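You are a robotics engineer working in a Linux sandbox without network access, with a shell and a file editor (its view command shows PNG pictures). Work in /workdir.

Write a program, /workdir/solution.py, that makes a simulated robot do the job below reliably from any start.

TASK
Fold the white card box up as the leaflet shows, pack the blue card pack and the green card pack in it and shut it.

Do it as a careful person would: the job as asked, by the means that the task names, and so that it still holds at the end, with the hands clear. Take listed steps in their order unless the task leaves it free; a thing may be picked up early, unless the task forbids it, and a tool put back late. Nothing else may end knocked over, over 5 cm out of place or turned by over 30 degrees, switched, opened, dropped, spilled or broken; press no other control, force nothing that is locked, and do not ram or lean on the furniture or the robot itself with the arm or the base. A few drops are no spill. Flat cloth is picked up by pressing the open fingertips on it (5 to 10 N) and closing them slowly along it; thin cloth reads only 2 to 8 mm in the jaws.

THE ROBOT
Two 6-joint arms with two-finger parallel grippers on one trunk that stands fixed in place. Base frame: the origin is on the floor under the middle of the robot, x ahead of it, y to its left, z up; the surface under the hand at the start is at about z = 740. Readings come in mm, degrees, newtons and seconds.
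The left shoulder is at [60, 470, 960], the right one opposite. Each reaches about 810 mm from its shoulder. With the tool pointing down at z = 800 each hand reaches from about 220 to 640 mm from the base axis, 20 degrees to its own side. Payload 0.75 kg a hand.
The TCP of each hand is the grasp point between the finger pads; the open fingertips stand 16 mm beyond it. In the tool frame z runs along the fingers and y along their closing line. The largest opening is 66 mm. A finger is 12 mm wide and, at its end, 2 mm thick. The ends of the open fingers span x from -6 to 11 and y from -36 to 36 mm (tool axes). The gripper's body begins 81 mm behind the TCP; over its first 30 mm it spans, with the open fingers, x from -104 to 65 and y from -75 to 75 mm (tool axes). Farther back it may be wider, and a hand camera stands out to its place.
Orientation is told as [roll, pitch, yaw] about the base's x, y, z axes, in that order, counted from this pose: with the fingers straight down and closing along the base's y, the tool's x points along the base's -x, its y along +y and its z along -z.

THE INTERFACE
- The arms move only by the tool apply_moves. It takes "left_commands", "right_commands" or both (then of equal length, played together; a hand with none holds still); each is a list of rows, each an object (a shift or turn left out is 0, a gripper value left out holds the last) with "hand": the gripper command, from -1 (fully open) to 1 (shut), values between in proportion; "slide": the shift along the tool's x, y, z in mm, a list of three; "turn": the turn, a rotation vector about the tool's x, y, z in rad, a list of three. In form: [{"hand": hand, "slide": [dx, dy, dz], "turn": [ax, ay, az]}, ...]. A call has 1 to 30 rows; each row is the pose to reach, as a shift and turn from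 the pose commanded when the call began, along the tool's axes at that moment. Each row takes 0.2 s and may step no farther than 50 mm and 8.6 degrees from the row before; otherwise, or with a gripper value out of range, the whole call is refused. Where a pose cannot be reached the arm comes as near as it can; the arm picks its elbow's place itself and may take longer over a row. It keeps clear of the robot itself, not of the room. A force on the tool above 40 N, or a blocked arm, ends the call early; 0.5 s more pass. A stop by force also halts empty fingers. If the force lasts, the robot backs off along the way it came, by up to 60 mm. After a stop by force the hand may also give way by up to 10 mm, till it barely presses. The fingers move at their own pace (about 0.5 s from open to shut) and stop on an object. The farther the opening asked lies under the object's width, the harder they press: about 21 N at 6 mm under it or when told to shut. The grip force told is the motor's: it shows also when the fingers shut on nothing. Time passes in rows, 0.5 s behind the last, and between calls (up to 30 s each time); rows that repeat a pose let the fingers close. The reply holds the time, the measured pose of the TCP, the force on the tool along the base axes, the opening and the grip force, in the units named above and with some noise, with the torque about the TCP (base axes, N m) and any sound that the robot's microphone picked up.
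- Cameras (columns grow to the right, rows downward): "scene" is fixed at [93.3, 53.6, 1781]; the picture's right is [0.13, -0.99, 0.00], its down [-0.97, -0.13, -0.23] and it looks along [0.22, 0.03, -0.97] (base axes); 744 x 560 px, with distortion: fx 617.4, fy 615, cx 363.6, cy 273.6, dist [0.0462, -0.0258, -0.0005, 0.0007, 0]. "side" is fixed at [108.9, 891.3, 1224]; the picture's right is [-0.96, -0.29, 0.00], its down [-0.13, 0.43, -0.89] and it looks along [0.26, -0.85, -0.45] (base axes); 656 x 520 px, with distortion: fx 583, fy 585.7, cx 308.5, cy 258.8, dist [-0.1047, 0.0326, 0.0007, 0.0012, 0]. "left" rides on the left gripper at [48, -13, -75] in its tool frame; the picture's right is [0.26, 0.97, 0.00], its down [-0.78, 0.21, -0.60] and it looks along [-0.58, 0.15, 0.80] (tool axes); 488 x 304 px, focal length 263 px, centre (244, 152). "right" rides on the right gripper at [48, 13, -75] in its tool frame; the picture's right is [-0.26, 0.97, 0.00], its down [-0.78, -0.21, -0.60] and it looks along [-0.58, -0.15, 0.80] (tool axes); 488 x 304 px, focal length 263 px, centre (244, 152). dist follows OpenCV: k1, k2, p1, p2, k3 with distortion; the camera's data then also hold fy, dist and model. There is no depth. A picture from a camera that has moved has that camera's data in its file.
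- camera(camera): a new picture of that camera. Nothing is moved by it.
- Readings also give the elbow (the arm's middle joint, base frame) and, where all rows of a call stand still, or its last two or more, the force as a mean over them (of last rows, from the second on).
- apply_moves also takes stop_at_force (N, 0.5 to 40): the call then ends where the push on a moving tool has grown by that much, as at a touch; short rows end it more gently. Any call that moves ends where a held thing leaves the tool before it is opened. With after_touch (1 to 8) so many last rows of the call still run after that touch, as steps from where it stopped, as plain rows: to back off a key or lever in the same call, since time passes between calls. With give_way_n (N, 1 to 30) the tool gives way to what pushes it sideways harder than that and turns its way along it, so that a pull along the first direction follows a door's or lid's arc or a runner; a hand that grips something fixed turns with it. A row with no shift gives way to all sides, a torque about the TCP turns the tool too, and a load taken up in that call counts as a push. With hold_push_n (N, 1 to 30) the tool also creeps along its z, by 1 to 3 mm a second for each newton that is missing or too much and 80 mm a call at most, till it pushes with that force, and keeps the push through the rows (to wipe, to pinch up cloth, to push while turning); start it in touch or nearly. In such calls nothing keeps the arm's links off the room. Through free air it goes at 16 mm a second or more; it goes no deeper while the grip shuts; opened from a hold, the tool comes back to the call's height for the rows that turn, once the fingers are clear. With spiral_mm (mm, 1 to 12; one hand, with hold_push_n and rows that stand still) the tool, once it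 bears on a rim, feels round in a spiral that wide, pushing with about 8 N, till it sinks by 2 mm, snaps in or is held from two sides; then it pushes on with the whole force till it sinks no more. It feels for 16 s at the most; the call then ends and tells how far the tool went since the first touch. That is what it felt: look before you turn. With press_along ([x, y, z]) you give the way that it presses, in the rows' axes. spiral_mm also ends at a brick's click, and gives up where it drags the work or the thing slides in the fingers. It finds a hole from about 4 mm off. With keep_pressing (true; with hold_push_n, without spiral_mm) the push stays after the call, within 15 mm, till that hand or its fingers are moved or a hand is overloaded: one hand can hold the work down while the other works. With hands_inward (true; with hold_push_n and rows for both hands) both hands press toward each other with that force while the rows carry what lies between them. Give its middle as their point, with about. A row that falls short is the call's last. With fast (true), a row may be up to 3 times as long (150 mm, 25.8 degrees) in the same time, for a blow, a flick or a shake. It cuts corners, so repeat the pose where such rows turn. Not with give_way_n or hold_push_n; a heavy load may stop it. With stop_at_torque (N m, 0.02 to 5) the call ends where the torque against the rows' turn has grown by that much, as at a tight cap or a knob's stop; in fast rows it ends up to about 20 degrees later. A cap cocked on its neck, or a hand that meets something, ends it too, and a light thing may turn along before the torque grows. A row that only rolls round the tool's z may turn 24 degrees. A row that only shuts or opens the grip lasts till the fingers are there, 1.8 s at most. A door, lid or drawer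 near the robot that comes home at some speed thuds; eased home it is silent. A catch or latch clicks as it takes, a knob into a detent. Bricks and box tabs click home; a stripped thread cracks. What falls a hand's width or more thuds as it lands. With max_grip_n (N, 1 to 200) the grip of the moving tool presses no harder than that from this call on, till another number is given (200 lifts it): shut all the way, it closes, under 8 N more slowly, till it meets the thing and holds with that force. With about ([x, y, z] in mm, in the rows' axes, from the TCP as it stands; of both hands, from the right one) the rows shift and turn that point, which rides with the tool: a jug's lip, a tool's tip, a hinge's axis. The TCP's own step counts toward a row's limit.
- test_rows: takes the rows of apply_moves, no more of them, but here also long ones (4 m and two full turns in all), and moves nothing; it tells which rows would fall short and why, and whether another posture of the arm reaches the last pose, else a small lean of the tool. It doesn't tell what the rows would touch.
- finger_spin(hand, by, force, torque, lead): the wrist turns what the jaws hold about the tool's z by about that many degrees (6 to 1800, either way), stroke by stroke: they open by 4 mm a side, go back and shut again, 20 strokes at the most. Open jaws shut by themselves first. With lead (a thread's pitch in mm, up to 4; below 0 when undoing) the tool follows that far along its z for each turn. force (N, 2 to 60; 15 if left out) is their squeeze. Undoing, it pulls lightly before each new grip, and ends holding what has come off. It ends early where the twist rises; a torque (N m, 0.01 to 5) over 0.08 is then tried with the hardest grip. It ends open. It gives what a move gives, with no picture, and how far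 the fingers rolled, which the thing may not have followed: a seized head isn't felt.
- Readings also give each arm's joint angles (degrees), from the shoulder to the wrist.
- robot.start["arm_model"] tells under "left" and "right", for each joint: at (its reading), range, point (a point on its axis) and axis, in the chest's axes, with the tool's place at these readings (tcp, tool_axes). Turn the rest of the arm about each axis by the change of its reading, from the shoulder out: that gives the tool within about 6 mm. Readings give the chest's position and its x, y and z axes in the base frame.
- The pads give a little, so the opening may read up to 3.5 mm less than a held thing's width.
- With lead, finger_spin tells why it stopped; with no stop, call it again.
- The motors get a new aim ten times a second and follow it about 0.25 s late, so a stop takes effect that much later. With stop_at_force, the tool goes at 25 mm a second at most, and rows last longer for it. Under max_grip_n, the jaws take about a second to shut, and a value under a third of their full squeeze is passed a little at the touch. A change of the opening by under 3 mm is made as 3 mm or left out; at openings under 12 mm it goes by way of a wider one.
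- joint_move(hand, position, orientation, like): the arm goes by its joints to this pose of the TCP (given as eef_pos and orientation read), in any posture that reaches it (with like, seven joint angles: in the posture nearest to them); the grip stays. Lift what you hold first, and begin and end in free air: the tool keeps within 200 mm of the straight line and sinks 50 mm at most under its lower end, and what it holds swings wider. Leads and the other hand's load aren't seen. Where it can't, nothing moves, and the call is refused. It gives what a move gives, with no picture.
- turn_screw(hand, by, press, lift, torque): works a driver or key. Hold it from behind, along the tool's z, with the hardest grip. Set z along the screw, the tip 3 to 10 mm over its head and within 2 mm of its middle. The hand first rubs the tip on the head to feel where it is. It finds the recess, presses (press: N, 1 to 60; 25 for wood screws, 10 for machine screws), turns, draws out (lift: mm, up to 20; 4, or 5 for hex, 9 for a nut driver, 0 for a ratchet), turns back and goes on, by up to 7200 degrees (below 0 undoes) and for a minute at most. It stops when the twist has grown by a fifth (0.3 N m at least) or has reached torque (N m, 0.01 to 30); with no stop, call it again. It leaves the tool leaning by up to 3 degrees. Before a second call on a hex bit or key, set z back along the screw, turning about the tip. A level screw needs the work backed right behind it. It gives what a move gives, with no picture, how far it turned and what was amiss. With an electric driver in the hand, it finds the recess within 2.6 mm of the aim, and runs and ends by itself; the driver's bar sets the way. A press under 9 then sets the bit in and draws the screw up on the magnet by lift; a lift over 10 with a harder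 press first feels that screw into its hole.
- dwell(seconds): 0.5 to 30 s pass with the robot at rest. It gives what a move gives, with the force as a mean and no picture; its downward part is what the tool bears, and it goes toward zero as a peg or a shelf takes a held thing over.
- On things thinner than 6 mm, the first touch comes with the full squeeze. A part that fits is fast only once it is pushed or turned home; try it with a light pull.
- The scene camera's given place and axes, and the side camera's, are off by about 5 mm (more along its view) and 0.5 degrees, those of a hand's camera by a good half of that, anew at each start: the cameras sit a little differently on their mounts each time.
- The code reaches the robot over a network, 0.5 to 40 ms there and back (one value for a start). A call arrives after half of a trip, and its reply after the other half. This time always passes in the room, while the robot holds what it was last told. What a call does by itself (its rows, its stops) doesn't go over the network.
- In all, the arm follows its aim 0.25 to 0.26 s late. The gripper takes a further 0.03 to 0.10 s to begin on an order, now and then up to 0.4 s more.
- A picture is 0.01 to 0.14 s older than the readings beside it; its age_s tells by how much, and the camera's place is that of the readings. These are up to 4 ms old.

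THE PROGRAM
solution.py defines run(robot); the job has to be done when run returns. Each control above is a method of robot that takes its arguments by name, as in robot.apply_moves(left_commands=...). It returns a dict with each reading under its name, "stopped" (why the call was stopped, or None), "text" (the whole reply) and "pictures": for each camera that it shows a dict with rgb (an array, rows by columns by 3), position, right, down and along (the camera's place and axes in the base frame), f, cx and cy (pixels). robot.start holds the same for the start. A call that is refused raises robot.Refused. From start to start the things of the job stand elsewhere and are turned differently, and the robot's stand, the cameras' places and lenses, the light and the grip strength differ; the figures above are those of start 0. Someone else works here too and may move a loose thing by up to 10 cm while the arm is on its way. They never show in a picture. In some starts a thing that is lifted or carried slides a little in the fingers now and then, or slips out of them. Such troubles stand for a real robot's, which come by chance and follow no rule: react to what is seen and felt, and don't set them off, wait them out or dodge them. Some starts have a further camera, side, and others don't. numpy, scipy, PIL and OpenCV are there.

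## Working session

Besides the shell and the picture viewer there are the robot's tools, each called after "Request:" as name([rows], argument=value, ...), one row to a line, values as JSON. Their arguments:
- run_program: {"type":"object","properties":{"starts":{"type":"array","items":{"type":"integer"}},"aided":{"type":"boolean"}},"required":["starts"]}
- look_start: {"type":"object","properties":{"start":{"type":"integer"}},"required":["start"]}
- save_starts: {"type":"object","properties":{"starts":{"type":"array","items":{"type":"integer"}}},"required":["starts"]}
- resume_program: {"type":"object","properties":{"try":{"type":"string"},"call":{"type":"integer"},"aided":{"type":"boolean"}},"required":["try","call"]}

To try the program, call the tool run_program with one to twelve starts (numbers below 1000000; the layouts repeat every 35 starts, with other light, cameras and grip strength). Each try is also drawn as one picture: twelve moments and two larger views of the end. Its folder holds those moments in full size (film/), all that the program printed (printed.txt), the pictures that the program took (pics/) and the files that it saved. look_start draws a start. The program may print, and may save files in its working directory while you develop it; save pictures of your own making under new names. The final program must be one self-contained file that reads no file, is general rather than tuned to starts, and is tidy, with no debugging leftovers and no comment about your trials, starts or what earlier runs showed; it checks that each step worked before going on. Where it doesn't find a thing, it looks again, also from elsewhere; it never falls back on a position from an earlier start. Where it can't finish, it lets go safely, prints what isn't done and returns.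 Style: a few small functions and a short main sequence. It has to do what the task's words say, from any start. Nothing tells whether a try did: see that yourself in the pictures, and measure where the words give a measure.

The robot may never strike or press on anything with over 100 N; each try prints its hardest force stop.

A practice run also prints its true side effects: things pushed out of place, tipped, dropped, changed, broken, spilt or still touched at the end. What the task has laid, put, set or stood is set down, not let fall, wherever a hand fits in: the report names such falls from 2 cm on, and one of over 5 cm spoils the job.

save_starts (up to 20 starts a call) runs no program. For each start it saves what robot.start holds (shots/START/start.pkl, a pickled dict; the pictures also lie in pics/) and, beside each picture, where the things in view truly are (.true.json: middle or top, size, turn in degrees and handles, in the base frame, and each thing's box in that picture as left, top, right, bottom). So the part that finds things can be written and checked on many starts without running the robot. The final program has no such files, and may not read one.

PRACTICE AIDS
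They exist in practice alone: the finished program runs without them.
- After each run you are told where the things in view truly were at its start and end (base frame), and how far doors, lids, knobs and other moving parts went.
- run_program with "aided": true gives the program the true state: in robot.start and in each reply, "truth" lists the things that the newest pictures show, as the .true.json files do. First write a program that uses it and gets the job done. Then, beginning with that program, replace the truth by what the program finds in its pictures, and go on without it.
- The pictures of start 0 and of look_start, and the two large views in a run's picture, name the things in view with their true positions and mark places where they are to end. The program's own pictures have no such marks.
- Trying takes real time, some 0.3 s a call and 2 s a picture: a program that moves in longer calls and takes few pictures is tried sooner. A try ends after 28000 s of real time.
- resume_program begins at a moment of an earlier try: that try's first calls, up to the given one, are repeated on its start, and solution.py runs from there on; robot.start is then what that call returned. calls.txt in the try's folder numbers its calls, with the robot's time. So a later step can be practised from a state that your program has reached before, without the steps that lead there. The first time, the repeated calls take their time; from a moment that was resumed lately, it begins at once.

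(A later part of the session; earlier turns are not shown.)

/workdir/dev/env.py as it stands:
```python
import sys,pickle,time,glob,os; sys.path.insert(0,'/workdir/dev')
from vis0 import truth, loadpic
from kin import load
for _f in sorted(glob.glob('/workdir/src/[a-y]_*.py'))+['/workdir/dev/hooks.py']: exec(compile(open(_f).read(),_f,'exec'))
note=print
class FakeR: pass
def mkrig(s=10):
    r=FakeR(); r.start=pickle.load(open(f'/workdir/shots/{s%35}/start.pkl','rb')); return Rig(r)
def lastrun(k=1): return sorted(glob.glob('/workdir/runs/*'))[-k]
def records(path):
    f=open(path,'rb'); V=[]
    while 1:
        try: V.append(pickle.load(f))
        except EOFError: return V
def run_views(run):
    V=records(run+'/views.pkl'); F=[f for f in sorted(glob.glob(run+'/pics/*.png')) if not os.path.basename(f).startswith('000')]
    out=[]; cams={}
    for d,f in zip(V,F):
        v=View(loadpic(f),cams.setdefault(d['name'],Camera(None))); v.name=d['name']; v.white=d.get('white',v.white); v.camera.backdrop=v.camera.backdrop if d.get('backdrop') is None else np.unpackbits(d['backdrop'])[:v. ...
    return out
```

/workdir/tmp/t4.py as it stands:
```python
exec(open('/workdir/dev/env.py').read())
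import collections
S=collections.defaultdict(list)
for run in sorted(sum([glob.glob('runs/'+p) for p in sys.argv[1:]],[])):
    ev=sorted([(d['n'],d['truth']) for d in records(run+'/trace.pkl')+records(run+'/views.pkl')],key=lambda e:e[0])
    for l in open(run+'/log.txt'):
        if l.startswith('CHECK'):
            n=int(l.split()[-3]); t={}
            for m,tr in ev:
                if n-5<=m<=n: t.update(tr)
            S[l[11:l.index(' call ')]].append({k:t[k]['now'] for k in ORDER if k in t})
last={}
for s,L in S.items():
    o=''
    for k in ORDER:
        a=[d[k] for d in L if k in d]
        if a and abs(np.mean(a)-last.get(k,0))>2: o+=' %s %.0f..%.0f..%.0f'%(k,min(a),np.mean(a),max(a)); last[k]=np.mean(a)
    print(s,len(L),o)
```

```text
truly, at the start (base frame, mm): white card box middle [298.0, 87.0, 741.0], turned 30.0 degrees; blue card pack middle [405.0, -247.0, 748.0], turned -69.0 degrees; white card box inside top [298.0, 89.0, 743.0], turned 30.0 degrees; green card pack middle [494.0, 533.0, 748.0], turned -120.0 degrees; white card box front wall middle [350.0, -2.0, 741.0], turned to -0.0 degrees (shut 90.0, open 0.0); white card box left front ear middle [248.0, -57.0, 741.0], turned to -0.0 degrees (shut 90.0, open 0.0); white card box wall top middle [366.0, -30.0, 741.0], turned to -0.0 degrees (shut 90.0, open 0.0); white card box left side middle [198.0, 29.0, 741.0], turned to 0.0 degrees (shut 90.0, open 0.0); white card box inner wall middle [382.0, -58.0, 741.0], turned to -0.0 degrees (shut 90.0, open 0.0); white card box right front ear middle [448.0, 58.0, 741.0], turned to -0.0 degrees (shut 90.0, open 0.0); white card box left back ear middle [148.0, 116.0, 741.0], turned to 0.0 degrees (shut 90.0, open 0.0); white card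 box back wall middle [247.0, 177.0, 741.0], turned to -0.0 degrees (shut 90.0, open 0.0); white card box right side middle [399.0, 145.0, 741.0], turned to -0.0 degrees (shut 90.0, open 0.0); white card box right back ear middle [348.0, 232.0, 741.0], turned to 0.0 degrees (shut 90.0, open 0.0); white card box right lid wing middle [286.0, 316.0, 741.0], turned to 0.0 degrees (shut 90.0, open 0.0); white card box lid middle [198.0, 261.0, 741.0], turned to -0.0 degrees (shut 90.0, open 0.0)
truly, at the end (base frame, mm): white card box middle [351.0, -12.0, 741.0], turned 2.0 degrees; blue card pack middle [388.0, -5.0, 751.0], turned -88.0 degrees; white card box inside top [351.0, -10.0, 743.0], turned 2.0 degrees; green card pack middle [319.0, -5.0, 751.0], turned -87.0 degrees; corner carton middle [660.0, -405.0, 762.0], turned -94.0 degrees; wax tin middle [660.0, -300.0, 767.0], turned -79.0 degrees; leaflet middle [658.0, 261.0, 873.0], turned -88.0 degrees; chalk tub middle [740.0, 580.0, 777.0], turned -96.0 degrees; white card box wall top middle [354.0, -83.0, 799.0], turned to 93.1 degrees (shut 90.0, open 0.0); paste tub middle [760.0, -400.0, 777.0], turned -82.0 degrees; white card box front wall middle [354.0, -86.0, 771.0], turned to 89.5 degrees (shut 90.0, open 0.0); white card box right front ear middle [411.0, -81.0, 771.0], turned to 89.6 degrees (shut 90.0, open 0.0); white card box inner wall middle [354.0, -79.0, 771.0], turned to 86.2 degrees (shut 90.0, open 0.0); white card box left front ear middle [296.0, -85.0, 771.0], turned to 89.6 degrees (shut 90.0, open 0.0); white card box lid flap middle [353.0, -75.0, 773.0], turned to 86.9 degrees (shut 90.0, open 0.0); staple carton middle [660.0, -190.0, 762.0], turned -103.0 degrees
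truly, parts that move: white card box front wall turns from 90 (shut) to 0 (open) degrees: -0 at the start, -0 to 90.8 on the way, 89.5 at the end; white card box left front ear turns from 90 (shut) to 0 (open) degrees: -0 at the start, -6.9 to 172 on the way, 89.6 at the end; white card box wall top turns from 90 (shut) to 0 (open) degrees: -0 at the start, -0.1 to 94.5 on the way, 93.1 at the end; white card box left side turns from 90 (shut) to 0 (open) degrees: 0 at the start, 0 to 138.1 on the way, 89.5 at the end; white card box inner wall turns from 90 (shut) to 0 (open) degrees: -0 at the start, -0 to 111 on the way, 86.2 at the end; white card box right front ear turns from 90 (shut) to 0 (open) degrees: -0 at the start, -6.7 to 172 on the way, 89.6 at the end; white card box left back ear turns from 90 (shut) to 0 (open) degrees: 0 at the start, -6.8 to 172 on the way, 92.4 at the end; white card box back wall turns from 90 (shut) to 0 (open) degrees: -0 at the start, -0.1 to 90.5 on the way, 88.3 at the end

start 180: the program ran to its end; ended at 1062 s after 381 calls; force stops 0; side effects: none; picture: runs/073_start180/film.png
truly, at the start (base frame, mm): white card box middle [358.0, 17.0, 741.0], turned -22.0 degrees; blue card pack middle [316.0, -328.0, 748.0], turned -8.0 degrees; white card box inside top [358.0, 19.0, 743.0], turned -22.0 degrees; green card pack middle [297.0, 454.0, 748.0], turned 164.0 degrees; white card box left lid wing middle [339.0, 246.0, 741.0], turned to 0.0 degrees (shut 90.0, open 0.0); white card box lid middle [434.0, 203.0, 741.0], turned to -0.0 degrees (shut 90.0, open 0.0); white card box left back ear middle [289.0, 153.0, 741.0], turned to 0.0 degrees (shut 90.0, open 0.0); white card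 box back wall middle [397.0, 113.0, 741.0], turned to -0.0 degrees (shut 90.0, open 0.0); white card box front wall middle [319.0, -79.0, 741.0], turned to -0.0 degrees (shut 90.0, open 0.0); white card box lid flap middle [469.0, 290.0, 741.0], turned to 0.0 degrees (shut 90.0, open 0.0); white card box wall top middle [306.0, -109.0, 741.0], turned to -0.0 degrees (shut 90.0, open 0.0); white card box inner wall middle [294.0, -138.0, 741.0], turned to -0.0 degrees (shut 90.0, open 0.0); white card box right front ear middle [427.0, -119.0, 741.0], turned to -0.0 degrees (shut 90.0, open 0.0); white card box right lid wing middle [531.0, 167.0, 741.0], turned to 0.0 degrees (shut 90.0, open 0.0); white card box right side middle [465.0, -27.0, 741.0], turned to -0.0 degrees (shut 90.0, open 0.0); white card box left front ear middle [213.0, -32.0, 741.0], turned to -0.0 degrees (shut 90.0, open 0.0)
truly, at the end (base frame, mm): white card box middle [363.0, -16.0, 741.0], turned 1.0 degrees; blue card pack middle [397.0, -8.0, 751.0], turned 91.0 degrees; white card box inside top [363.0, -15.0, 743.0], turned 1.0 degrees; green card pack middle [330.0, -13.0, 751.0], turned 91.0 degrees; corner carton middle [660.0, -455.0, 762.0], turned -94.0 degrees; wax tin middle [660.0, -350.0, 767.0], turned -79.0 degrees; chalk tub middle [740.0, 530.0, 777.0], turned -96.0 degrees; staple carton middle [660.0, -240.0, 762.0], turned -103.0 degrees; white card box wall top middle [364.0, -87.0, 799.0], turned to 93.5 degrees (shut 90.0, open 0.0); paste tub middle [760.0, -450.0, 777.0], turned -82.0 degrees; white card box front wall middle [364.0, -91.0, 771.0], turned to 89.5 degrees (shut 90.0, open 0.0); white card box right front ear middle [421.0, -87.0, 771.0],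 turned to 89.6 degrees (shut 90.0, open 0.0); white card box inner wall middle [364.0, -84.0, 770.0], turned to 85.8 degrees (shut 90.0, open 0.0); white card box left front ear middle [307.0, -88.0, 771.0], turned to 89.6 degrees (shut 90.0, open 0.0); white card box lid flap middle [364.0, -79.0, 772.0], turned to 86.4 degrees (shut 90.0, open 0.0); eyelet carton middle [760.0, -340.0, 762.0], turned -88.0 degrees
truly, parts that move: white card box left lid wing turns from 90 (shut) to 0 (open) degrees: 0 at the start, 0 to 150.2 on the way, 89.4 at the end; white card box lid turns from 90 (shut) to 0 (open) degrees: -0 at the start, -2.1 to 92.8 on the way, 92.8 at the end; white card box left back ear turns from 90 (shut) to 0 (open) degrees: 0 at the start, -4.6 to 172 on the way, 90.5 at the end; white card box back wall turns from 90 (shut) to 0 (open) degrees: -0 at the start, -1.2 to 90.5 on the way, 88.2 at the end; white card box front wall turns from 90 (shut) to 0 (open) degrees: -0 at the start, -0 to 90.7 on the way, 89.5 at the end; white card box lid flap turns from 90 (shut) to 0 (open) degrees: 0 at the start, 0 to 120 on the way, 86.4 at the end; white card box wall top turns from 90 (shut) to 0 (open) degrees: -0 at the start, -0.2 to 94.9 on the way, 93.5 at the end; white card box inner wall turns from 90 (shut) to 0 (open) degrees: -0 at the start, -0 to 110.7 on the way, 85.8 at the end

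start 181: the program ran to its end; ended at 1049 s after 378 calls; force stops 0; side effects: none; picture: runs/073_start181/film.png
truly, at the start (base frame, mm): white card box middle [336.0, 133.0, 741.0], turned -12.0 degrees; blue card pack middle [360.0, -253.0, 748.0], turned 1.0 degrees; white card box inside top [336.0, 134.0, 743.0], turned -12.0 degrees; green card pack middle [512.0, 471.0, 748.0], turned -119.0 degrees; white card box back wall middle [357.0, 234.0, 741.0], turned to -0.0 degrees (shut 90.0, open 0.0); white card box lid middle [377.0, 330.0, 741.0], turned to -0.0 degrees (shut 90.0, open 0.0); white card box inner wall middle [301.0, -31.0, 741.0], turned to -0.0 degrees (shut 90.0, open 0.0); white card box wall top middle [308.0, 0.0, 741.0], turned to -0.0 degrees (shut 90.0, open 0.0); white card box right back ear middle [469.0, 207.0, 741.0], turned to 0.0 degrees (shut 90.0, open 0.0); white card box left back ear middle [243.0, 254.0, 741.0], turned to 0.0 degrees (shut 90.0, open 0.0); white card box right lid wing middle [479.0, 312.0, 741.0], turned to 0.0 degrees (shut 90.0, open 0.0); white card box left lid wing middle [276.0, 354.0, 741.0], turned to 0.0 degrees (shut 90.0, open 0.0); white card box front wall middle [315.0, 31.0, 741.0], turned to -0.0 degrees (shut 90.0, open 0.0); white card box lid flap middle [396.0, 421.0, 741.0], turned to 0.0 degrees (shut 90.0, open 0.0); white card box left front ear middle [202.0, 58.0, 741.0], turned to -0.0 degrees (shut 90.0, open 0.0); white card box right side middle [449.0, 109.0, 741.0], turned to -0.0 degrees (shut 90.0, open 0.0)
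truly, at the end (base frame, mm): white card box middle [353.0, -12.0, 741.0], turned 0.0 degrees; blue card pack middle [389.0, -5.0, 751.0], turned 91.0 degrees; white card box inside top [353.0, -11.0, 743.0], turned 0.0 degrees; green card pack middle [321.0, -7.0, 751.0], turned -89.0 degrees; corner carton middle [660.0, -455.0, 762.0], turned -94.0 degrees; wax tin middle [660.0, -350.0, 767.0], turned -79.0 degrees; chalk tub middle [740.0, 530.0, 777.0], turned -96.0 degrees; staple carton middle [660.0, -240.0, 762.0], turned -103.0 degrees; white card box wall top middle [353.0, -83.0, 799.0], turned to 94.2 degrees (shut 90.0, open 0.0); paste tub middle [760.0, -450.0, 777.0], turned -82.0 degrees; white card box front wall middle [353.0, -87.0, 771.0], turned to 89.5 degrees (shut 90.0, open 0.0); white card box right front ear middle [410.0, -83.0, 771.0], turned to 89.6 degrees (shut 90.0, open 0.0); white card box inner wall middle [353.0, -80.0, 770.0], turned to 85.0 degrees (shut 90.0, open 0.0); white card box lid flap middle [353.0, -75.0, 775.0], turned to 87.6 degrees (shut 90.0, open 0.0); white card box left front ear middle [296.0, -84.0, 771.0], turned to 89.6 degrees (shut 90.0, open 0.0); eyelet carton middle [760.0, -340.0, 762.0], turned -88.0 degrees
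truly, parts that move: white card box back wall turns from 90 (shut) to 0 (open) degrees: -0 at the start, -1.4 to 90.5 on the way, 88.2 at the end; white card box lid turns from 90 (shut) to 0 (open) degrees: -0 at the start, -2.1 to 91.7 on the way, 91.7 at the end; white card box inner wall turns from 90 (shut) to 0 (open) degrees: -0 at the start, -0.1 to 109.3 on the way, 85 at the end; white card box wall top turns from 90 (shut) to 0 (open) degrees: -0 at the start, -0.1 to 95.8 on the way, 94.2 at the end; white card box right back ear turns from 90 (shut) to 0 (open) degrees: 0 at the start, -6.1 to 172 on the way, 92.2 at the end; white card box left back ear turns from 90 (shut) to 0 (open) degrees: 0 at the start, -8.9 to 172 on the way, 93.5 at the end; white card box right lid wing turns from 90 (shut) to 0 (open) degrees: 0 at the start, 0 to 153 on the way, 91 at the end; white card box left lid wing turns from 90 (shut) to 0 (open) degrees: 0 at the start, 0 to 152.5 on the way, 90.8 at the end

start 182: the program ran to its end; ended at 1056 s after 383 calls; force stops 0; side effects: none; picture: runs/073_start182/film.png
truly, at the start (base frame, mm): white card box middle [408.0, 55.0, 741.0], turned 17.0 degrees; blue card pack middle [289.0, -299.0, 748.0], turned -179.0 degrees; white card box inside top [408.0, 57.0, 743.0], turned 17.0 degrees; green card pack middle [373.0, 500.0, 748.0], turned -140.0 degrees; white card box right lid wing middle [447.0, 281.0, 741.0], turned to 0.0 degrees (shut 90.0, open 0.0); white card box left front ear middle [328.0, -75.0, 741.0], turned to -0.0 degrees (shut 90.0, open 0.0); white card box right back ear middle [489.0, 185.0, 741.0], turned to 0.0 degrees (shut 90.0, open 0.0); white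 card box lid middle [349.0, 247.0, 741.0], turned to -0.0 degrees (shut 90.0, open 0.0); white card box lid flap middle [321.0, 337.0, 741.0], turned to 0.0 degrees (shut 90.0, open 0.0); white card box front wall middle [439.0, -43.0, 741.0], turned to -0.0 degrees (shut 90.0, open 0.0); white card box wall top middle [449.0, -74.0, 741.0], turned to -0.0 degrees (shut 90.0, open 0.0); white card box left side middle [298.0, 21.0, 741.0], turned to -0.0 degrees (shut 90.0, open 0.0); white card box inner wall middle [458.0, -105.0, 741.0], turned to -0.0 degrees (shut 90.0, open 0.0); white card box back wall middle [378.0, 154.0, 741.0], turned to -0.0 degrees (shut 90.0, open 0.0); leaflet middle [696.0, 134.0, 873.0], turned -95.0 degrees; white card box right side middle [519.0, 89.0, 741.0], turned to -0.0 degrees (shut 90.0, open 0.0)
truly, at the end (base frame, mm): white card box middle [356.0, -20.0, 741.0], turned 0.0 degrees; blue card pack middle [394.0, -14.0, 751.0], turned -92.0 degrees; white card box inside top [356.0, -18.0, 743.0], turned 0.0 degrees; green card pack middle [324.0, -12.0, 751.0], turned 90.0 degrees; corner carton middle [710.0, -405.0, 762.0], turned -94.0 degrees; white card box wall top middle [356.0, -91.0, 799.0], turned to 94.1 degrees (shut 90.0, open 0.0); wax tin middle [710.0, -300.0, 767.0], turned -79.0 degrees; white card box front wall middle [356.0, -94.0, 771.0], turned to 89.5 degrees (shut 90.0, open 0.0); white card box right front ear middle [413.0, -90.0, 771.0], turned to 89.6 degrees (shut 90.0, open 0.0); white card box inner wall middle [356.0, -87.0, 770.0], turned to 85.2 degrees (shut 90.0, open 0.0); white card box left front ear middle [299.0, -91.0, 771.0], turned to 89.6 degrees (shut 90.0, open 0.0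); white card box lid flap middle [356.0, -82.0, 772.0], turned to 86.6 degrees (shut 90.0, open 0.0); chalk tub middle [790.0, 580.0, 777.0], turned -96.0 degrees
truly, parts that move: white card box right lid wing turns from 90 (shut) to 0 (open) degrees: 0 at the start, 0 to 149.6 on the way, 89 at the end; white card box left front ear turns from 90 (shut) to 0 (open) degrees: -0 at the start, -5.6 to 172 on the way, 89.6 at the end; white card box right back ear turns from 90 (shut) to 0 (open) degrees: 0 at the start, -7 to 172 on the way, 92.4 at the end; white card box lid turns from 90 (shut) to 0 (open) degrees: -0 at the start, -2.1 to 92.5 on the way, 92.5 at the end; white card box lid flap turns from 90 (shut) to 0 (open) degrees: 0 at the start, 0 to 120.8 on the way, 86.6 at the end; white card box front wall turns from 90 (shut) to 0 (open) degrees: -0 at the start, -0 to 90.7 on the way, 89.5 at the end; white card box wall top turns from 90 (shut) to 0 (open) degrees: -0 at the start, -0.1 to 97.5 on the way, 94.1 at the end; white card box left side turns from 90 (shut) to 0 (open) degrees: -0 at the start, -0 to 137.5 on the way, 89.7 at the end

start 183: the program ran to its end; ended at 1035 s after 397 calls; force stops 0; side effects: none; picture: runs/073_start183/film.png
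truly, at the start (base frame, mm): white card box middle [358.0, 118.0, 741.0], turned 33.0 degrees; blue card pack middle [438.0, -293.0, 748.0], turned 20.0 degrees; white card box inside top [357.0, 119.0, 743.0], turned 33.0 degrees; green card pack middle [542.0, 470.0, 748.0], turned 50.0 degrees; white card box left front ear middle [314.0, -29.0, 741.0], turned to -0.0 degrees (shut 90.0, open 0.0); white card box inner wall middle [448.0, -23.0, 741.0], turned to -0.0 degrees (shut 90.0, open 0.0); white card box wall top middle [431.0, 4.0, 741.0], turned to -0.0 degrees (shut 90.0, open 0.0); white card box front wall middle [413.0, 31.0, 741.0], turned to -0.0 degrees (shut 90.0, open 0.0); white card box left side middle [260.0, 55.0, 741.0], turned to -0.0 degrees (shut 90.0, open 0.0); white card box right back ear middle [401.0, 264.0, 741.0], turned to 0.0 degrees (shut 90.0, open 0.0); white card box back wall middle [302.0, 205.0, 741.0], turned to -0.0 degrees (shut 90.0, open 0.0); white card box right side middle [455.0, 180.0, 741.0], turned to -0.0 degrees (shut 90.0, open 0.0); white card box right lid wing middle [335.0, 346.0, 741.0], turned to 0.0 degrees (shut 90.0, open 0.0); white card box lid middle [249.0, 287.0, 741.0], turned to -0.0 degrees (shut 90.0, open 0.0); white card box left back ear middle [206.0, 140.0, 741.0], turned to 0.0 degrees (shut 90.0, open 0.0); white card box right front ear middle [509.0, 96.0, 741.0], turned to -0.0 degrees (shut 90.0, open 0.0)
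truly, at the end (base frame, mm): white card box middle [356.0, -16.0, 741.0], turned 0.0 degrees; green card pack middle [326.0, -12.0, 751.0], turned -91.0 degrees; corner carton middle [660.0, -405.0, 762.0], turned -94.0 degrees; wax tin middle [660.0, -300.0, 767.0], turned -79.0 degrees; chalk tub middle [740.0, 580.0, 777.0], turned -96.0 degrees; white card box wall top middle [357.0, -87.0, 799.0], turned to 94.1 degrees (shut 90.0, open 0.0); white card box front wall middle [357.0, -91.0, 771.0], turned to 89.5 degrees (shut 90.0, open 0.0); paste tub middle [760.0, -400.0, 777.0], turned -82.0 degrees; white card box inner wall middle [357.0, -83.0, 770.0], turned to 85.2 degrees (shut 90.0, open 0.0); white card box lid flap middle [357.0, -79.0, 774.0], turned to 87.4 degrees (shut 90.0, open 0.0); staple carton middle [660.0, -190.0, 762.0], turned -103.0 degrees
truly, parts that move: white card box left front ear turns from 90 (shut) to 0 (open) degrees: -0 at the start, -8.1 to 172 on the way, 89.6 at the end; white card box inner wall turns from 90 (shut) to 0 (open) degrees: -0 at the start, -0.1 to 110.3 on the way, 85.2 at the end; white card box wall top turns from 90 (shut) to 0 (open) degrees: -0 at the start, -0.2 to 96.3 on the way, 94.1 at the end; white card box front wall turns from 90 (shut) to 0 (open) degrees: -0 at the start, -0 to 90.7 on the way, 89.5 at the end; white card box left side turns from 90 (shut) to 0 (open) degrees: -0 at the start, -0 to 138.7 on the way, 89.7 at the end; white card box right back ear turns from 90 (shut) to 0 (open) degrees: 0 at the start, -7.9 to 172 on the way, 92.3 at the end; white card box back wall turns from 90 (shut) to 0 (open) degrees: -0 at the start, -1.4 to 90.5 on the way, 88.3 at the end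; white card box right side turns from 90 (shut) to 0 (open) degrees: -0 at the start, -0 to 138.6 on the way, 89.7 at the end

start 184: the program ran to its end; ended at 1042 s after 377 calls; force stops 0; side effects: none; picture: runs/073_start184/film.png
truly, at the start (base frame, mm): white card box middle [407.0, 64.0, 741.0], turned 24.0 degrees; blue card pack middle [333.0, -348.0, 748.0], turned 171.0 degrees; white card box inside top [407.0, 66.0, 743.0], turned 24.0 degrees; green card pack middle [505.0, 493.0, 748.0], turned 100.0 degrees; white card box back wall middle [366.0, 159.0, 741.0], turned to -0.0 degrees (shut 90.0, open 0.0); white card box lid middle [326.0, 248.0, 741.0], turned to -0.0 degrees (shut 90.0, open 0.0); white card box right lid wing middle [420.0, 294.0, 741.0], turned to 0.0 degrees (shut 90.0, open 0.0); white card box right back ear middle [472.0, 203.0, 741.0], turned to 0.0 degrees (shut 90.0, open 0.0); white card box left lid wing middle [229.0, 210.0, 741.0], turned to 0.0 degrees (shut 90.0, open 0.0); white card box left back ear middle [261.0, 109.0, 741.0], turned to 0.0 degrees (shut 90.0, open 0.0); white card box lid flap middle [288.0, 334.0, 741.0], turned to 0.0 degrees (shut 90.0, open 0.0); white card box right side middle [513.0, 111.0, 741.0], turned to -0.0 degrees (shut 90.0, open 0.0); white card box left front ear middle [342.0, -74.0, 741.0], turned to -0.0 degrees (shut 90.0, open 0.0); white card box left side middle [302.0, 18.0, 741.0], turned to -0.0 degrees (shut 90.0, open 0.0); white card box front wall middle [449.0, -30.0, 741.0], turned to -0.0 degrees (shut 90.0, open 0.0); white card box wall top middle [462.0, -60.0, 741.0], turned to -0.0 degrees (shut 90.0, open 0.0)
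truly, at the end (base frame, mm): white card box middle [352.0, -13.0, 741.0], turned 1.0 degrees; blue card pack middle [389.0, -9.0, 751.0], turned -89.0 degrees; white card box inside top [352.0, -11.0, 743.0], turned 1.0 degrees; green card pack middle [320.0, -9.0, 751.0], turned 91.0 degrees; white card box wall top middle [353.0, -84.0, 799.0], turned to 93.9 degrees (shut 90.0, open 0.0); white card box front wall middle [353.0, -87.0, 771.0], turned to 89.5 degrees (shut 90.0, open 0.0); corner carton middle [760.0, -455.0, 762.0], turned -94.0 degrees; white card box right front ear middle [410.0, -83.0, 771.0], turned to 89.6 degrees (shut 90.0, open 0.0); white card box inner wall middle [353.0, -80.0, 770.0], turned to 85.4 degrees (shut 90.0, open 0.0); white card box lid flap middle [352.0, -76.0, 773.0], turned to 87.1 degrees (shut 90.0, open 0.0); white card box left front ear middle [295.0, -84.0, 771.0], turned to 89.6 degrees (shut 90.0, open 0.0); wax tin middle [760.0, -350.0, 767.0], turned -79.0 degrees
truly, parts that move: white card box back wall turns from 90 (shut) to 0 (open) degrees: -0 at the start, -1.1 to 90.5 on the way, 88.3 at the end; white card box lid turns from 90 (shut) to 0 (open) degrees: -0 at the start, -0.3 to 92.3 on the way, 92.3 at the end; white card box right lid wing turns from 90 (shut) to 0 (open) degrees: 0 at the start, 0 to 153.5 on the way, 91.5 at the end; white card box right back ear turns from 90 (shut) to 0 (open) degrees: 0 at the start, -5.4 to 172 on the way, 91.9 at the end; white card box left lid wing turns from 90 (shut) to 0 (open) degrees: 0 at the start, 0 to 148.2 on the way, 88.2 at the end; white card box left back ear turns from 90 (shut) to 0 (open) degrees: 0 at the start, -8.2 to 172 on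 the way, 92.9 at the end; white card box lid flap turns from 90 (shut) to 0 (open) degrees: 0 at the start, -0.4 to 117.7 on the way, 87.1 at the end; white card box right side turns from 90 (shut) to 0 (open) degrees: -0 at the start, -0 to 137.4 on the way, 89.8 at the end
```

```bash
cd /workdir && dev/log.sh '' 'RETRY|FAIL|!!' | grep -v "click, click" | grep -v ^checkp | cut -c1-220 | head -60; python3 tmp/t4.py '073_*'; grep -h -A1 "heard: click" runs/073*/log.txt | grep -oE "press [0-9]+|pinch|seated|down" | sort | uniq -c
```

```text
===== runs/073_start163
===== runs/073_start164
===== runs/073_start175
===== runs/073_start176
===== runs/073_start177
 !! call 182 ['stopped in row 8 (right hand): the held thing left the tool; the commanded pose is now the measured one']
===== runs/073_start178
RETRY the pack is not in the fingers []
===== runs/073_start179
RETRY the green pack is no longer where it was []
===== runs/073_start180
===== runs/073_start181
===== runs/073_start182
===== runs/073_start183
===== runs/073_start184
calibrated 12 
raise the far side 12  SF 81..82..82
raise the near side 12  SN 81..82..82
fold the back ears in 12  SF 68..72..74 SN 66..69..72 eFB 85..87..89 eNB 89..90..90
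fold the front ears in 12  SN 70..73..75 eFF 86..87..88 eNF 89..89..90
raise the front 12  SF 82..83..83 SN 81..82..83 F 50..51..51 rim 22..23..23
roll the front in and lock it 12  SF 89..89..90 SN 89..90..91 eFF 90..90..90 F 90..90..90 rim 92..94..95 in 84..86..88
square the back ears 12  eFB 91..92..94 eNB 94..94..94
raise the back 12  B 28..29..30
lay the lid open 12  B -0..0..-0
fold the far wing in 12  B 2..3..4 wF 88..90..93
fold the near wing in 12  wN 86..89..91
fold the flap in 12  B 7..7..8 flap 67..68..69
pack the blue pack 12 
pack the green pack 12 
shut the lid 12  B 88..89..90 lid 90..92..93 flap 86..88..89
      5 press 14
      4 press 22
      3 press 28
```

```bash
cd /workdir && cat dev/final.sh && dev/final.sh; wc -l solution.py; grep -nE 'note\(|show\(|compare|truth|open\(|pickle|imwrite|\.save\(' solution.py; python3 -m pyflakes solution.py 2>&1 | head
```

```text
#!/bin/bash
cd /workdir; cat src/[a-y]_*.py | grep -vE '^\s*(show|note|compare|compare_pack)\(' > solution.py; python3 -m py_compile solution.py; wc solution.py; awk 'length>120{print FILENAME":"FNR": "length}' solution.py; python3 -m pyflakes solution.py 2>&1 | head
 1382  8431 64594 solution.py
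python3.13: No module named pyflakes
1382 solution.py
1118:def lay_lid_open(rig, box):
python3.13: No module named pyflakes
```

```bash
cd /workdir && sed -n 1,480p solution.py
```

```text
"""Fold up the mailer box, put both card packs in it and shut it."""
import re
from contextlib import suppress
from functools import partial

import cv2
import numpy as np
from scipy.ndimage import map_coordinates
from scipy.optimize import least_squares
from scipy.spatial.transform import Rotation

TABLE_Z = 740.0
DOWN = np.diag([-1.0, 1.0, -1.0])  # the tool's axes at orientation zero
TIP = np.array([3.0, 0.0, 16.0])  # middle of the fingertips, from the TCP in tool axes
WRIST = np.array([-3.0, 0.0, -216.0])  # from the fingertips
REACH = 575.0  # the farthest that the wrist is asked to be from its shoulder
OPEN = 66.0
JOINT_STIFFNESS = np.array([65, 280, 230, 80, 100, 20]) * 1e3  # N mm per radian
JOINT_SAG = np.radians([0, 0.24, 0.17, 0.62, 0.44, 0]) / 100  # for each mm of the hand's lever
JOINT_DRAG = np.radians([0.1, 0.66, 0.37, 0.1, 0.14, 0.14])  # how far friction keeps a joint behind its aim


class Failed(Exception):
    """A step could not be done."""


# ---------------------------------------------------------------- poses

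def pose(position=(0, 0, 0), rotation=np.eye(3)):
    result = np.eye(4)
    result[:3, :3], result[:3, 3] = rotation, position
    return result


def rotation(axes, *degrees):
    return Rotation.from_euler(axes, degrees if len(axes) > 1 else degrees[0], degrees=True).as_matrix()


def turn_of(matrix):
    return cv2.Rodrigues(np.ascontiguousarray(matrix[:3, :3]))[0].ravel()


def turned(vector):
    return cv2.Rodrigues(np.array(vector, float))[0]


def apply(frame, points):
    return np.asarray(points, float) @ frame[:3, :3].T + frame[:3, 3]


def on_table(x, y, yaw):
    return pose((x, y, TABLE_Z), rotation("z", yaw))


def tool(x, y, z, heading, tilt=0.0, spin=0.0, finger=0.0):
    """Fingertip pose: tilted from straight down so as to point toward heading, then spun.

    At spin 0 the fingers close across the heading. finger is the working point's place on the closing line.
    """
    axes = rotation("ZYZ", heading, -tilt, spin) @ DOWN
    return pose((x, y, z), axes) @ pose((0, -finger, 0))


def between(a, b, share):
    turn = turn_of(a[:3, :3].T @ b[:3, :3])
    return pose(a[:3, 3] + share * (b[:3, 3] - a[:3, 3]), a[:3, :3] @ turned(share * turn))


# ---------------------------------------------------------------- arms

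class Arm:
    """One arm's kinematics. True joint angles are the read ones plus `zero`."""

    def __init__(self, name, start):
        model = start["arm_model"][name]
        self.name = name
        self.used = [i for i, axis in enumerate(model["axis"]) if any(axis)]
        self.at = np.radians(model["at"])[self.used]
        self.limits = np.radians(model["range"])[self.used].T
        self.points = np.add(model["point"], start["chest position"])[self.used]
        self.axes = np.array(model["axis"])[self.used]
        tool_axes = Rotation.from_matrix(np.transpose(model["tool_axes"])).as_matrix()
        self.home = pose(np.add(model["tcp"], start["chest position"]), tool_axes) @ pose(TIP)
        self.zero, self.opening = np.zeros(6), OPEN
        self.read(start)
        self.restart()

    def forward(self, joints):
        """The fingertip pose and its Jacobian."""
        frame, points, axes = np.eye(4), [], []
        for point, axis, angle in zip(self.points, self.axes, joints - self.at):
            points.append(apply(frame, point))
            axes.append(frame[:3, :3] @ axis)
            turn = turned(axis * angle)
            frame = frame @ pose(point - turn @ point, turn)
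        frame = frame @ self.home
        return frame, np.hstack([np.cross(axes, frame[:3, 3] - points), axes]).T

    def inverse(self, goal, joints):
        weight = np.array([1, 1, 1, 100, 100, 100])
        for _ in range(60):
            frame, jacobian = self.forward(joints)
            error = weight * np.r_[goal[:3, 3] - frame[:3, 3], turn_of(goal[:3, :3] @ frame[:3, :3].T)]
            if np.abs(error).max() < 0.02:
                break
            jacobian = jacobian * weight[:, None]
            step = np.linalg.solve(jacobian.T @ jacobian + (4 + error @ error) * np.eye(6), jacobian.T @ error)
            joints = np.clip(joints + step, *self.limits)
        return joints

    def read(self, reply):
        axes = rotation("xyz", *reply[self.name + "_orientation"]) @ DOWN
        self.told = pose(reply[self.name + "_eef_pos"], axes) @ pose(TIP)
        self.readings = list(reply[self.name + "_joint angles"])
        self.joints = self.inverse(self.told, np.radians(self.readings)[self.used])
        self.width = reply[self.name + "_width"]
        self.force = np.array(reply.get(self.name + "_mean force", reply[self.name + "_contact_force"]))

    @property
    def pose(self):
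        return self.forward(self.joints + self.zero)[0]

    @property
    def miss(self):
        """Where the fingertips are, from their goal."""
        return (self.pose - self.goal)[:3, 3]

    def restart(self):
        """Take the place where the arm stands as its goal and as what it was last told."""
        self.goal, self.goal_joints = self.pose, self.joints + self.zero
        self.command = self.told
        self.drag, self.trim, self.push = np.zeros(6), np.zeros(6), np.zeros(3)

    def command_for(self, goal, push):
        """What to ask of the soft joints so that the fingertips come to goal and press with push."""
        joints = self.inverse(goal, self.goal_joints)
        self.drag = np.clip(self.drag + 3 * (joints - self.goal_joints), -JOINT_DRAG, JOINT_DRAG)
        self.goal, self.goal_joints, self.push = goal, joints, push
        jacobian = self.forward(joints)[1]
        levers = np.cross(jacobian[3:].T, 140 * goal[:3, 2])[:, 2] - jacobian[2]
        friction = self.drag * (1, levers[1] / 400, 1, 1, 1, 1)
        lag = jacobian[:3].T @ push / JOINT_STIFFNESS - JOINT_SAG * levers + friction
        return self.forward(joints - self.zero + lag + self.trim)[0]

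    def steps_along(self, plan, moments):
        """The (command, opening) for each moment, given as (leg, share), of a plan of (goal, push, opening)."""
        self.goal_joints = self.inverse(self.goal, self.joints + self.zero)
        steps, command = [], self.command
        for leg, share in moments:
            goals, *others = zip(*plan[leg:leg + 2])
            push, opening = [a + share * (b - a) for a, b in others]
            wanted = self.command_for(between(*goals, share), push)
            command = between(command, wanted, 1 / max(1, stride(command, wanted)))
            steps.append((command, opening))
        return steps

    def row(self, command, opening):
        span = pose(TIP) @ np.linalg.inv(self.command) @ command @ pose(-TIP)
        return {"hand": float(1 - 2 * opening / OPEN), "slide": span[:3, 3].tolist(),
                "turn": Rotation.from_matrix(span[:3, :3]).as_rotvec().tolist()}

    def stretch(self, goal):
        """How far the wrist is from the shoulder at this goal."""
        return np.linalg.norm(apply(goal, WRIST) - self.points[1])


def stride(start, end):
    """The way from one pose to another, in parts of the longest row that the robot takes."""
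    span = np.linalg.inv(start) @ end
    return max(np.linalg.norm(span[:3, 3]) / 47, np.linalg.norm(turn_of(span)) / 0.145)


def rows_needed(start, end, speed):
    """How many rows it takes from one (goal, push, opening) to the next."""
    way, push = np.linalg.norm((end[0] - start[0])[:3, 3]), np.linalg.norm(end[1] - start[1])
    return 1 + int(max(way / (0.2 * speed), 1.3 * stride(start[0], end[0]) + push / 5))


class Rig:
    """Both arms and the cameras. Goals are true fingertip poses in the base frame."""

    def __init__(self, robot):
        self.robot = robot
        self.left, self.right = self.arms = Arm("left", robot.start), Arm("right", robot.start)
        self.cameras = {name: Camera(getattr(self, name, None)) for name in robot.start["pictures"]}
        self.views, self.clicks, self.adrift = [], 0, True

    def read(self, reply):
        for arm in self.arms:
            arm.read(reply)
        self.clicks += "".join(re.findall(r"heard:.*", reply["text"])).count("click")

    def wait(self, seconds):
        self.read(self.robot.dwell(seconds=seconds))

    def look(self, name):
        return View(self.robot.camera(camera=name)["pictures"][name], self.cameras[name])

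    def move(self, paths, speed=150.0, widths=None, pushes=None, rest=1, **options):
        """Lead the arms in step through their goals; an opening and a push may be given for each goal."""
        widths, pushes = widths or {}, pushes or {}
        legs = max([np.size(path) // 16 for path in paths.values()], default=1)
        plans = {arm: [(arm.goal, arm.push, arm.opening),
                       *zip(np.broadcast_to(paths.get(arm, arm.goal), (legs, 4, 4)),
                            np.broadcast_to(pushes.get(arm, arm.push), (legs, 3)),
                            np.broadcast_to(widths.get(arm, arm.opening), legs))]
                 for arm in self.arms if arm in {*paths, *widths, *pushes}}
        counts = [max(rows_needed(*plan[leg:leg + 2], speed) for plan in plans.values()) for leg in range(legs)]
        moments = [(leg, (row + 1) / count) for leg, count in enumerate(counts) for row in range(count)]
        steps = {arm: arm.steps_along(plan, moments + moments[-1:] * rest) for arm, plan in plans.items()}
        for first in range(0, len(moments) + rest, 30):
            self.send({arm: rows[first:first + 30] for arm, rows in steps.items()}, options)

    def send(self, steps, options):
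        reply = self.robot.apply_moves(
            **{arm.name + "_commands": [arm.row(*step) for step in rows] for arm, rows in steps.items()}, **options)
        self.read(reply)
        self.views = []
        for arm, rows in steps.items():
            arm.command, arm.opening = rows[-1]
        short = "out of reach" in reply["text"]
        self.adrift |= short or bool(reply["stopped"])
        emptied = re.search(r"row (\d+).*left the tool", reply["stopped"] or "")
        if emptied:  # card that folds between the fingers gives this stop too; callers check what they hold
            steps = {arm: steps.get(arm, [(arm.command, arm.opening)] * len(rows))[max(int(emptied[1]) - 2, 0):]
                     for arm in self.arms}
            for arm in self.arms:
                arm.command = arm.told
            self.send(steps, options)
        elif reply["stopped"] or short and any(stride(arm.told, arm.command) > 1 for arm in steps):
            for arm in self.arms:
                arm.restart()
            raise Failed(reply["stopped"] or "a pose is out of reach")

    def anchor(self):
        """After a stop, what the robot takes as its command is known only roughly: give it anew, in free air."""
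        for arm in self.arms if self.adrift else ():
            tcp = arm.command @ pose(-TIP, DOWN)
            angles = Rotation.from_matrix(tcp[:3, :3]).as_euler("xyz", degrees=True)
            self.read(self.robot.joint_move(
                hand=arm.name, position=tcp[:3, 3].tolist(), orientation=angles.tolist(), like=arm.readings))
        self.adrift = False

    def settle(self, *arms, within=2.0):
        """In free air, take out what is left between the fingertips and their goals."""
        for _ in range(4):
            astray = [arm for arm in arms if np.linalg.norm(arm.miss) > within]
            if not astray:
                return
            for arm in astray:
                error = arm.goal_joints - arm.joints - arm.zero
                slack = np.clip(arm.drag + 4 * error, -JOINT_DRAG, JOINT_DRAG) - arm.drag
                arm.drag, arm.trim = arm.drag + slack, np.clip(arm.trim + 0.8 * (error - slack / 4), -0.03, 0.03)
            self.move({arm: arm.goal for arm in astray})


# ---------------------------------------------------------------- the box
# Box frame: origin under the middle of the floor, y toward the lid, x toward the far side, z up.

CARD = 2.7
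PACK = (85, 55, 17)


def mirrored(half):
    return half + [(-x, y) for x, y in reversed(half)]


def box_panels():
    """name: (parent, a point on the crease, the crease's axis, outline as it lies flat)"""
    panels = {
        "floor": (None, (0, 0), (0, 0), mirrored([(86.4, -74.1), (86.4, 74.1)])),
        "front": ("floor", (0, -74.1), (-1, 0), mirrored([(87.7, -132.1), (87.7, -74.1)])),
        "rim": ("front", (0, -132.1), (-1, 0), mirrored([(83.4, -138.9), (83.4, -132.1)])),
        "inner": ("rim", (0, -138.9), (-1, 0), mirrored(
            [(29.5, -194.3), (33, -197.3), (62.5, -197.3), (66, -194.3), (81, -194.3), (83.4, -138.9)])),
        "back": ("floor", (0, 74.1), (1, 0), mirrored([(86.4, 74.1), (86.4, 132.1)])),
        "lid": ("back", (0, 132.1), (1, 0), mirrored([(82, 132.1), (82, 270.1)])),
        "flap": ("lid", (0, 270.1), (1, 0), mirrored([(76.5, 270.1), (65, 319.3)])),
    }
    wall = np.array([(86.4, -70.6), (144.4, -70.6), (144.4, 70.6), (86.4, 70.6)])
    ear = np.array([(89.5, 70.6), (142.3, 70.6), (142.3, 110), (131.5, 130), (89.5, 130)])
    wing = np.array([(82, 139), (91, 140.5), (100, 146), (110, 156.5), (121.5, 173.5), (131, 192.5),
                     (131, 243), (82, 262.5)])
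    for name, side in (("far", 1), ("near", -1)):
        panels[name + " side"] = ("floor", (86.4 * side, 0), (0, -side), (wall * (side, 1))[::side])
        panels[name + " wing"] = ("lid", (82 * side, 0), (0, -side), (wing * (side, 1))[::side])
        for word, end in (("back", 1), ("front", -1)):
            outline = (ear * (side, end))[::side * end]
            panels[f"{name} {word} ear"] = (name + " side", (0, 70.6 * end), (end, 0), outline)
    return panels


PANELS = box_panels()


def inside(outline, points):
    """Which of the 2-D points lie within the outline."""
    a = np.asarray(outline, float)
    b = np.roll(a, -1, axis=0)
    x, y = points[..., 0, None], points[..., 1, None]
    crossing = a[:, 0] + (y - a[:, 1]) * (b[:, 0] - a[:, 0]) / (b[:, 1] - a[:, 1] + 1e-9)
    return (((a[:, 1] > y) != (b[:, 1] > y)) & (x < crossing)).sum(-1) % 2 == 1


def on_blank(points):
    return np.any([inside(panel[3], points) for panel in PANELS.values()], axis=0)


def cut_edges(outline):
    """Points along a panel's cut edges, and the outward direction at each."""
    points, outward = [], []
    for a, b in zip(np.array(outline), np.roll(outline, -1, axis=0)):
        length = np.linalg.norm(b - a)
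        along = (b - a) / length
        for distance in np.arange(4, length - 3, 4):
            points.append(a + distance * along)
            outward.append((along[1], -along[0]))
    points, outward = np.pad(points, ((0, 0), (0, 1))), np.pad(outward, ((0, 0), (0, 1)))
    cut = ~on_blank(points + 0.5 * outward)
    return points[cut], outward[cut]


def flat_marks():
    """What shows of the flat blank: its rim, and the slits and slots as dark lines."""
    points, outward = map(np.concatenate, zip(*[cut_edges(panel[3]) for panel in PANELS.values()]))
    rim = ~on_blank(points + 5 * outward)
    lines = [(side * x, -67, 0, 0, 1, 0) for side in (1, -1) for x in range(32, 64, 3)]
    lines += [(side * x, end * y, 0, 1, 0, 0) for side in (1, -1) for x, end in ((88.6, -1), (88, 1))
              for y in range(77, 128, 3)]
    marks = np.r_[np.c_[points, outward][rim], lines]
    return marks[:, :3] + (0, 0, CARD), marks[:, 3:], np.arange(len(marks)) >= rim.sum()


def finger_marks():
    """Points on the open fingertips' outline as a hand camera sees it, and the outline's direction there."""
    lines = [((-3.3, 33, 0), (3.4, 33, 0), 1, np.linspace(0.15, 0.85, 5)),
             ((4.9, 34.2, 0), (10.3, 45.2, -26), 1, np.linspace(0.15, 1, 12)),
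             ((-4.8, 33, 0), (-13.7, 35.3, -26), -1, np.linspace(0.15, 1, 12))]
    points = np.array([a + share * np.subtract(b, a) for a, b, _, shares in lines for share in shares])
    along = np.array([np.subtract(b, a) * sign / 10 for a, b, sign, shares in lines for _ in shares])
    return np.r_[points, points * (1, -1, 1)], np.r_[along, along * (-1, 1, -1)]


# ---------------------------------------------------------------- pictures

class Camera:
    """What is learnt of a camera: how it sits on its mount, how it shows white card, where it sees other white."""

    def __init__(self, arm):
        self.arm, self.mount, self.white, self.backdrop = arm, np.zeros(6), None, False


class View:
    """A picture with the true place of its camera."""

    def __init__(self, picture, camera):
        self.camera, self.arm = camera, camera.arm
        self.rgb = cv2.GaussianBlur(np.asarray(picture["rgb"], np.float32), (0, 0), 0.8)
        brightest = self.rgb[self.rgb[..., 2] >= np.percentile(self.rgb[..., 2], 95)]
        self.white = np.median(brightest, axis=0) if camera.white is None else camera.white
        self.focal = np.array([picture["f"], picture.get("fy", picture["f"])])
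        self.centre = np.array([picture["cx"], picture["cy"]]) - 0.5
        self.distortion = picture.get("dist", np.zeros(5))
        self.given = pose(picture["position"], np.transpose([picture[key] for key in ("right", "down", "along")]))
        if self.arm:
            self.joints, self.given = self.arm.joints, np.linalg.inv(self.arm.told) @ self.given
        self.place()

    def place(self):
        self.carrier = self.arm.forward(self.joints + self.arm.zero)[0] if self.arm else np.eye(4)
        self.frame = self.carrier @ self.given @ pose(self.camera.mount[:3], turned(self.camera.mount[3:]))

    def project(self, points):
        local = (points - self.frame[:3, 3]) @ self.frame[:3, :3]
        x, y = np.moveaxis(np.clip(local[..., :2] / np.maximum(local[..., 2:], 1e-3), -3, 3), -1, 0)
        k1, k2, p1, p2, k3 = self.distortion
        r = np.minimum(x * x + y * y, 1.2)
        gain = 1 + r * (k1 + r * (k2 + r * k3))
        return self.centre + self.focal * np.stack([x * gain + 2 * p1 * x * y + p2 * (r + 2 * x * x),
                                                    y * gain + 2 * p2 * x * y + p1 * (r + 2 * y * y)], -1)

    def across(self, points, along):
        """Where points on an edge show, and the unit direction across that edge in the picture."""
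        pixels = self.project(points)
        normals = (self.project(points + along) - pixels)[:, ::-1] * (1, -1)
        return pixels, normals / (np.linalg.norm(normals, axis=1, keepdims=True) + 1e-9)

    def from_above(self, image, xs, ys, z):
        """The image laid on a level grid: rows go with xs, columns with ys."""
        grid = np.stack(np.meshgrid(xs, ys, [z], indexing="ij"), -1)[:, :, 0]
        return cv2.remap(image, self.project(grid).astype(np.float32), None, cv2.INTER_LINEAR)

    def robot_mask(self):
        red = self.rgb[..., 0]
        dark = np.uint8((red < 0.4 * np.percentile(red, 95)) & (red < 1.6 * self.rgb[..., 2] + 15))
        return cv2.dilate(cv2.morphologyEx(dark, cv2.MORPH_OPEN, np.ones((9, 9))), np.ones((7, 7)))

    def channels(self):
        """Red, green and blue, each 1 on white card."""
        return np.moveaxis((self.rgb + 4) / (self.white + 4), -1, 0)

    def card_or_table(self, dimmest=0.45):
        """+1 where the picture shows white card, -1 where it shows the wooden table, 0 elsewhere."""
        red, green, blue = self.channels()
        tint = np.log(red / blue)
        white = (np.abs(tint) < 0.28) & (blue > dimmest)
        return np.float32(white > self.camera.backdrop) - np.float32((red > 0.27) & (tint > 0.33) & (red > green))

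    def coloured(self, colour):
        """1 where the picture shows the colour of this pack, glare or no glare."""
        red, green, blue = self.channels()
        own, other = (blue, green) if colour == "blue" else (green, blue)
        return np.float32((own - red > 0.09) & (own - other > 0.45 * (own - red)))


def sample(image, pixels, outside=np.nan):
    return map_coordinates(image, [pixels[..., 1], pixels[..., 0]], np.float32, order=1, cval=outside)


def best_match(seen, xs, ys, shape, yaws):
    """Where on a level grid a shape fits best, as (x, y, yaw), and how well, 1 at the most."""
    middle, matches = len(shape) // 2, []
    for yaw in yaws:
        template = cv2.warpAffine(shape, cv2.getRotationMatrix2D((middle, middle), float(yaw), 1), shape.shape)
        _, score, _, (column, row) = cv2.minMaxLoc(cv2.matchTemplate(seen, template, cv2.TM_CCORR))
        matches.append((score / np.abs(shape).sum(), xs[row + middle], ys[column + middle], yaw))
    return np.array(max(matches)[1:]), max(matches)[0]


def find_blank(views):
    """The flat blank's place (x, y, yaw), by matching its shape on the table."""
    xs, ys, span = np.arange(-240, 1000, 4.0), np.arange(-640, 860, 4.0), np.arange(-360, 361, 4.0)
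    seen = np.sum([view.from_above(view.card_or_table(), xs, ys, TABLE_Z + CARD) for view in views], axis=0)
    shape = np.float32(on_blank(np.stack(np.meshgrid(span, span, indexing="ij"), -1)))
    shape = 2 * shape - cv2.dilate(shape, np.ones((11, 11))) - 0.8 * cv2.erode(shape, np.ones((11, 11)))
    place, match = best_match(np.clip(seen, -1, 1), xs, ys, shape, range(-180, 180, 2))
    return fit_blank(views, place) if match > 0.3 else None


def find_pack(views, colour, height=PACK[2]):
    """The place (x, y, yaw) of a pack whose top is at this height: first by its colour, then by its outline."""
    def footprint(step, margin=0):
        span = np.abs(np.arange(-60, 61, step))
        return np.float32(np.outer(span < PACK[0] / 2 + margin, span < PACK[1] / 2 + margin))

    def seen(images):
        return [view.from_above(image, xs, ys, TABLE_Z + height) for view, image in zip(views, images)]

    colours = [view.coloured(colour) for view in views]
    xs, ys = np.arange(120, 710, 4.0), np.arange(-600, 760, 4.0)
    shape = 2 * footprint(4) - footprint(4, 8)
    (x, y, _), match = best_match(np.max(seen(colours), 0), xs, ys, shape, range(0, 180, 15))
    if match < 0.12:
        return None
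    xs, ys = x + np.arange(-90, 91, 1.0), y + np.arange(-90, 91, 1.0)
    outlined = [mask + np.minimum(view.card_or_table(), 0) for view, mask in zip(views, colours)]
    return best_match(np.sum(seen(outlined), 0), xs, ys, 2 * footprint(1) - footprint(1, 6), np.arange(0, 180, 1.5))[0]


def match_blank(view, place, reach):
    """Pair marks of the flat blank with the edges near them: (box points, pixels, normals)."""
    points, outward, is_line = FLAT_MARKS
    frame = on_table(*place)
    world, outward = apply(frame, points), outward @ frame[:3, :3].T
    pixels, normals = view.across(world, np.cross(outward, (0, 0, 1)))
    shifts = np.arange(-reach, reach + 0.1, 0.25)
    wide = 1.5 + 2.5 * np.abs(np.sum((view.project(world + outward) - pixels) * normals, 1, keepdims=True))
    blue = view.rgb[..., 2] / np.percentile(view.rgb[..., 2], 95)

    def level(offset, image=blue):
        return sample(image, pixels[:, None] + normals[:, None] * (shifts + offset)[..., None])

    line = np.minimum(level(-wide), level(wide)) - (level(-wide / 3) + level(0 * wide) + level(wide / 3)) / 3
    score = np.where(is_line[:, None], line, level(-np.ones((1, 1))) - level(np.ones((1, 1))))
    score = np.nan_to_num(score) * (level(0 * wide, view.robot_mask()) == 0)
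    found = score.max(1) > 0.12
    return points[found], (pixels + normals * shifts[score.argmax(1), None])[found], normals[found]


def match_fingers(view, reach):
```

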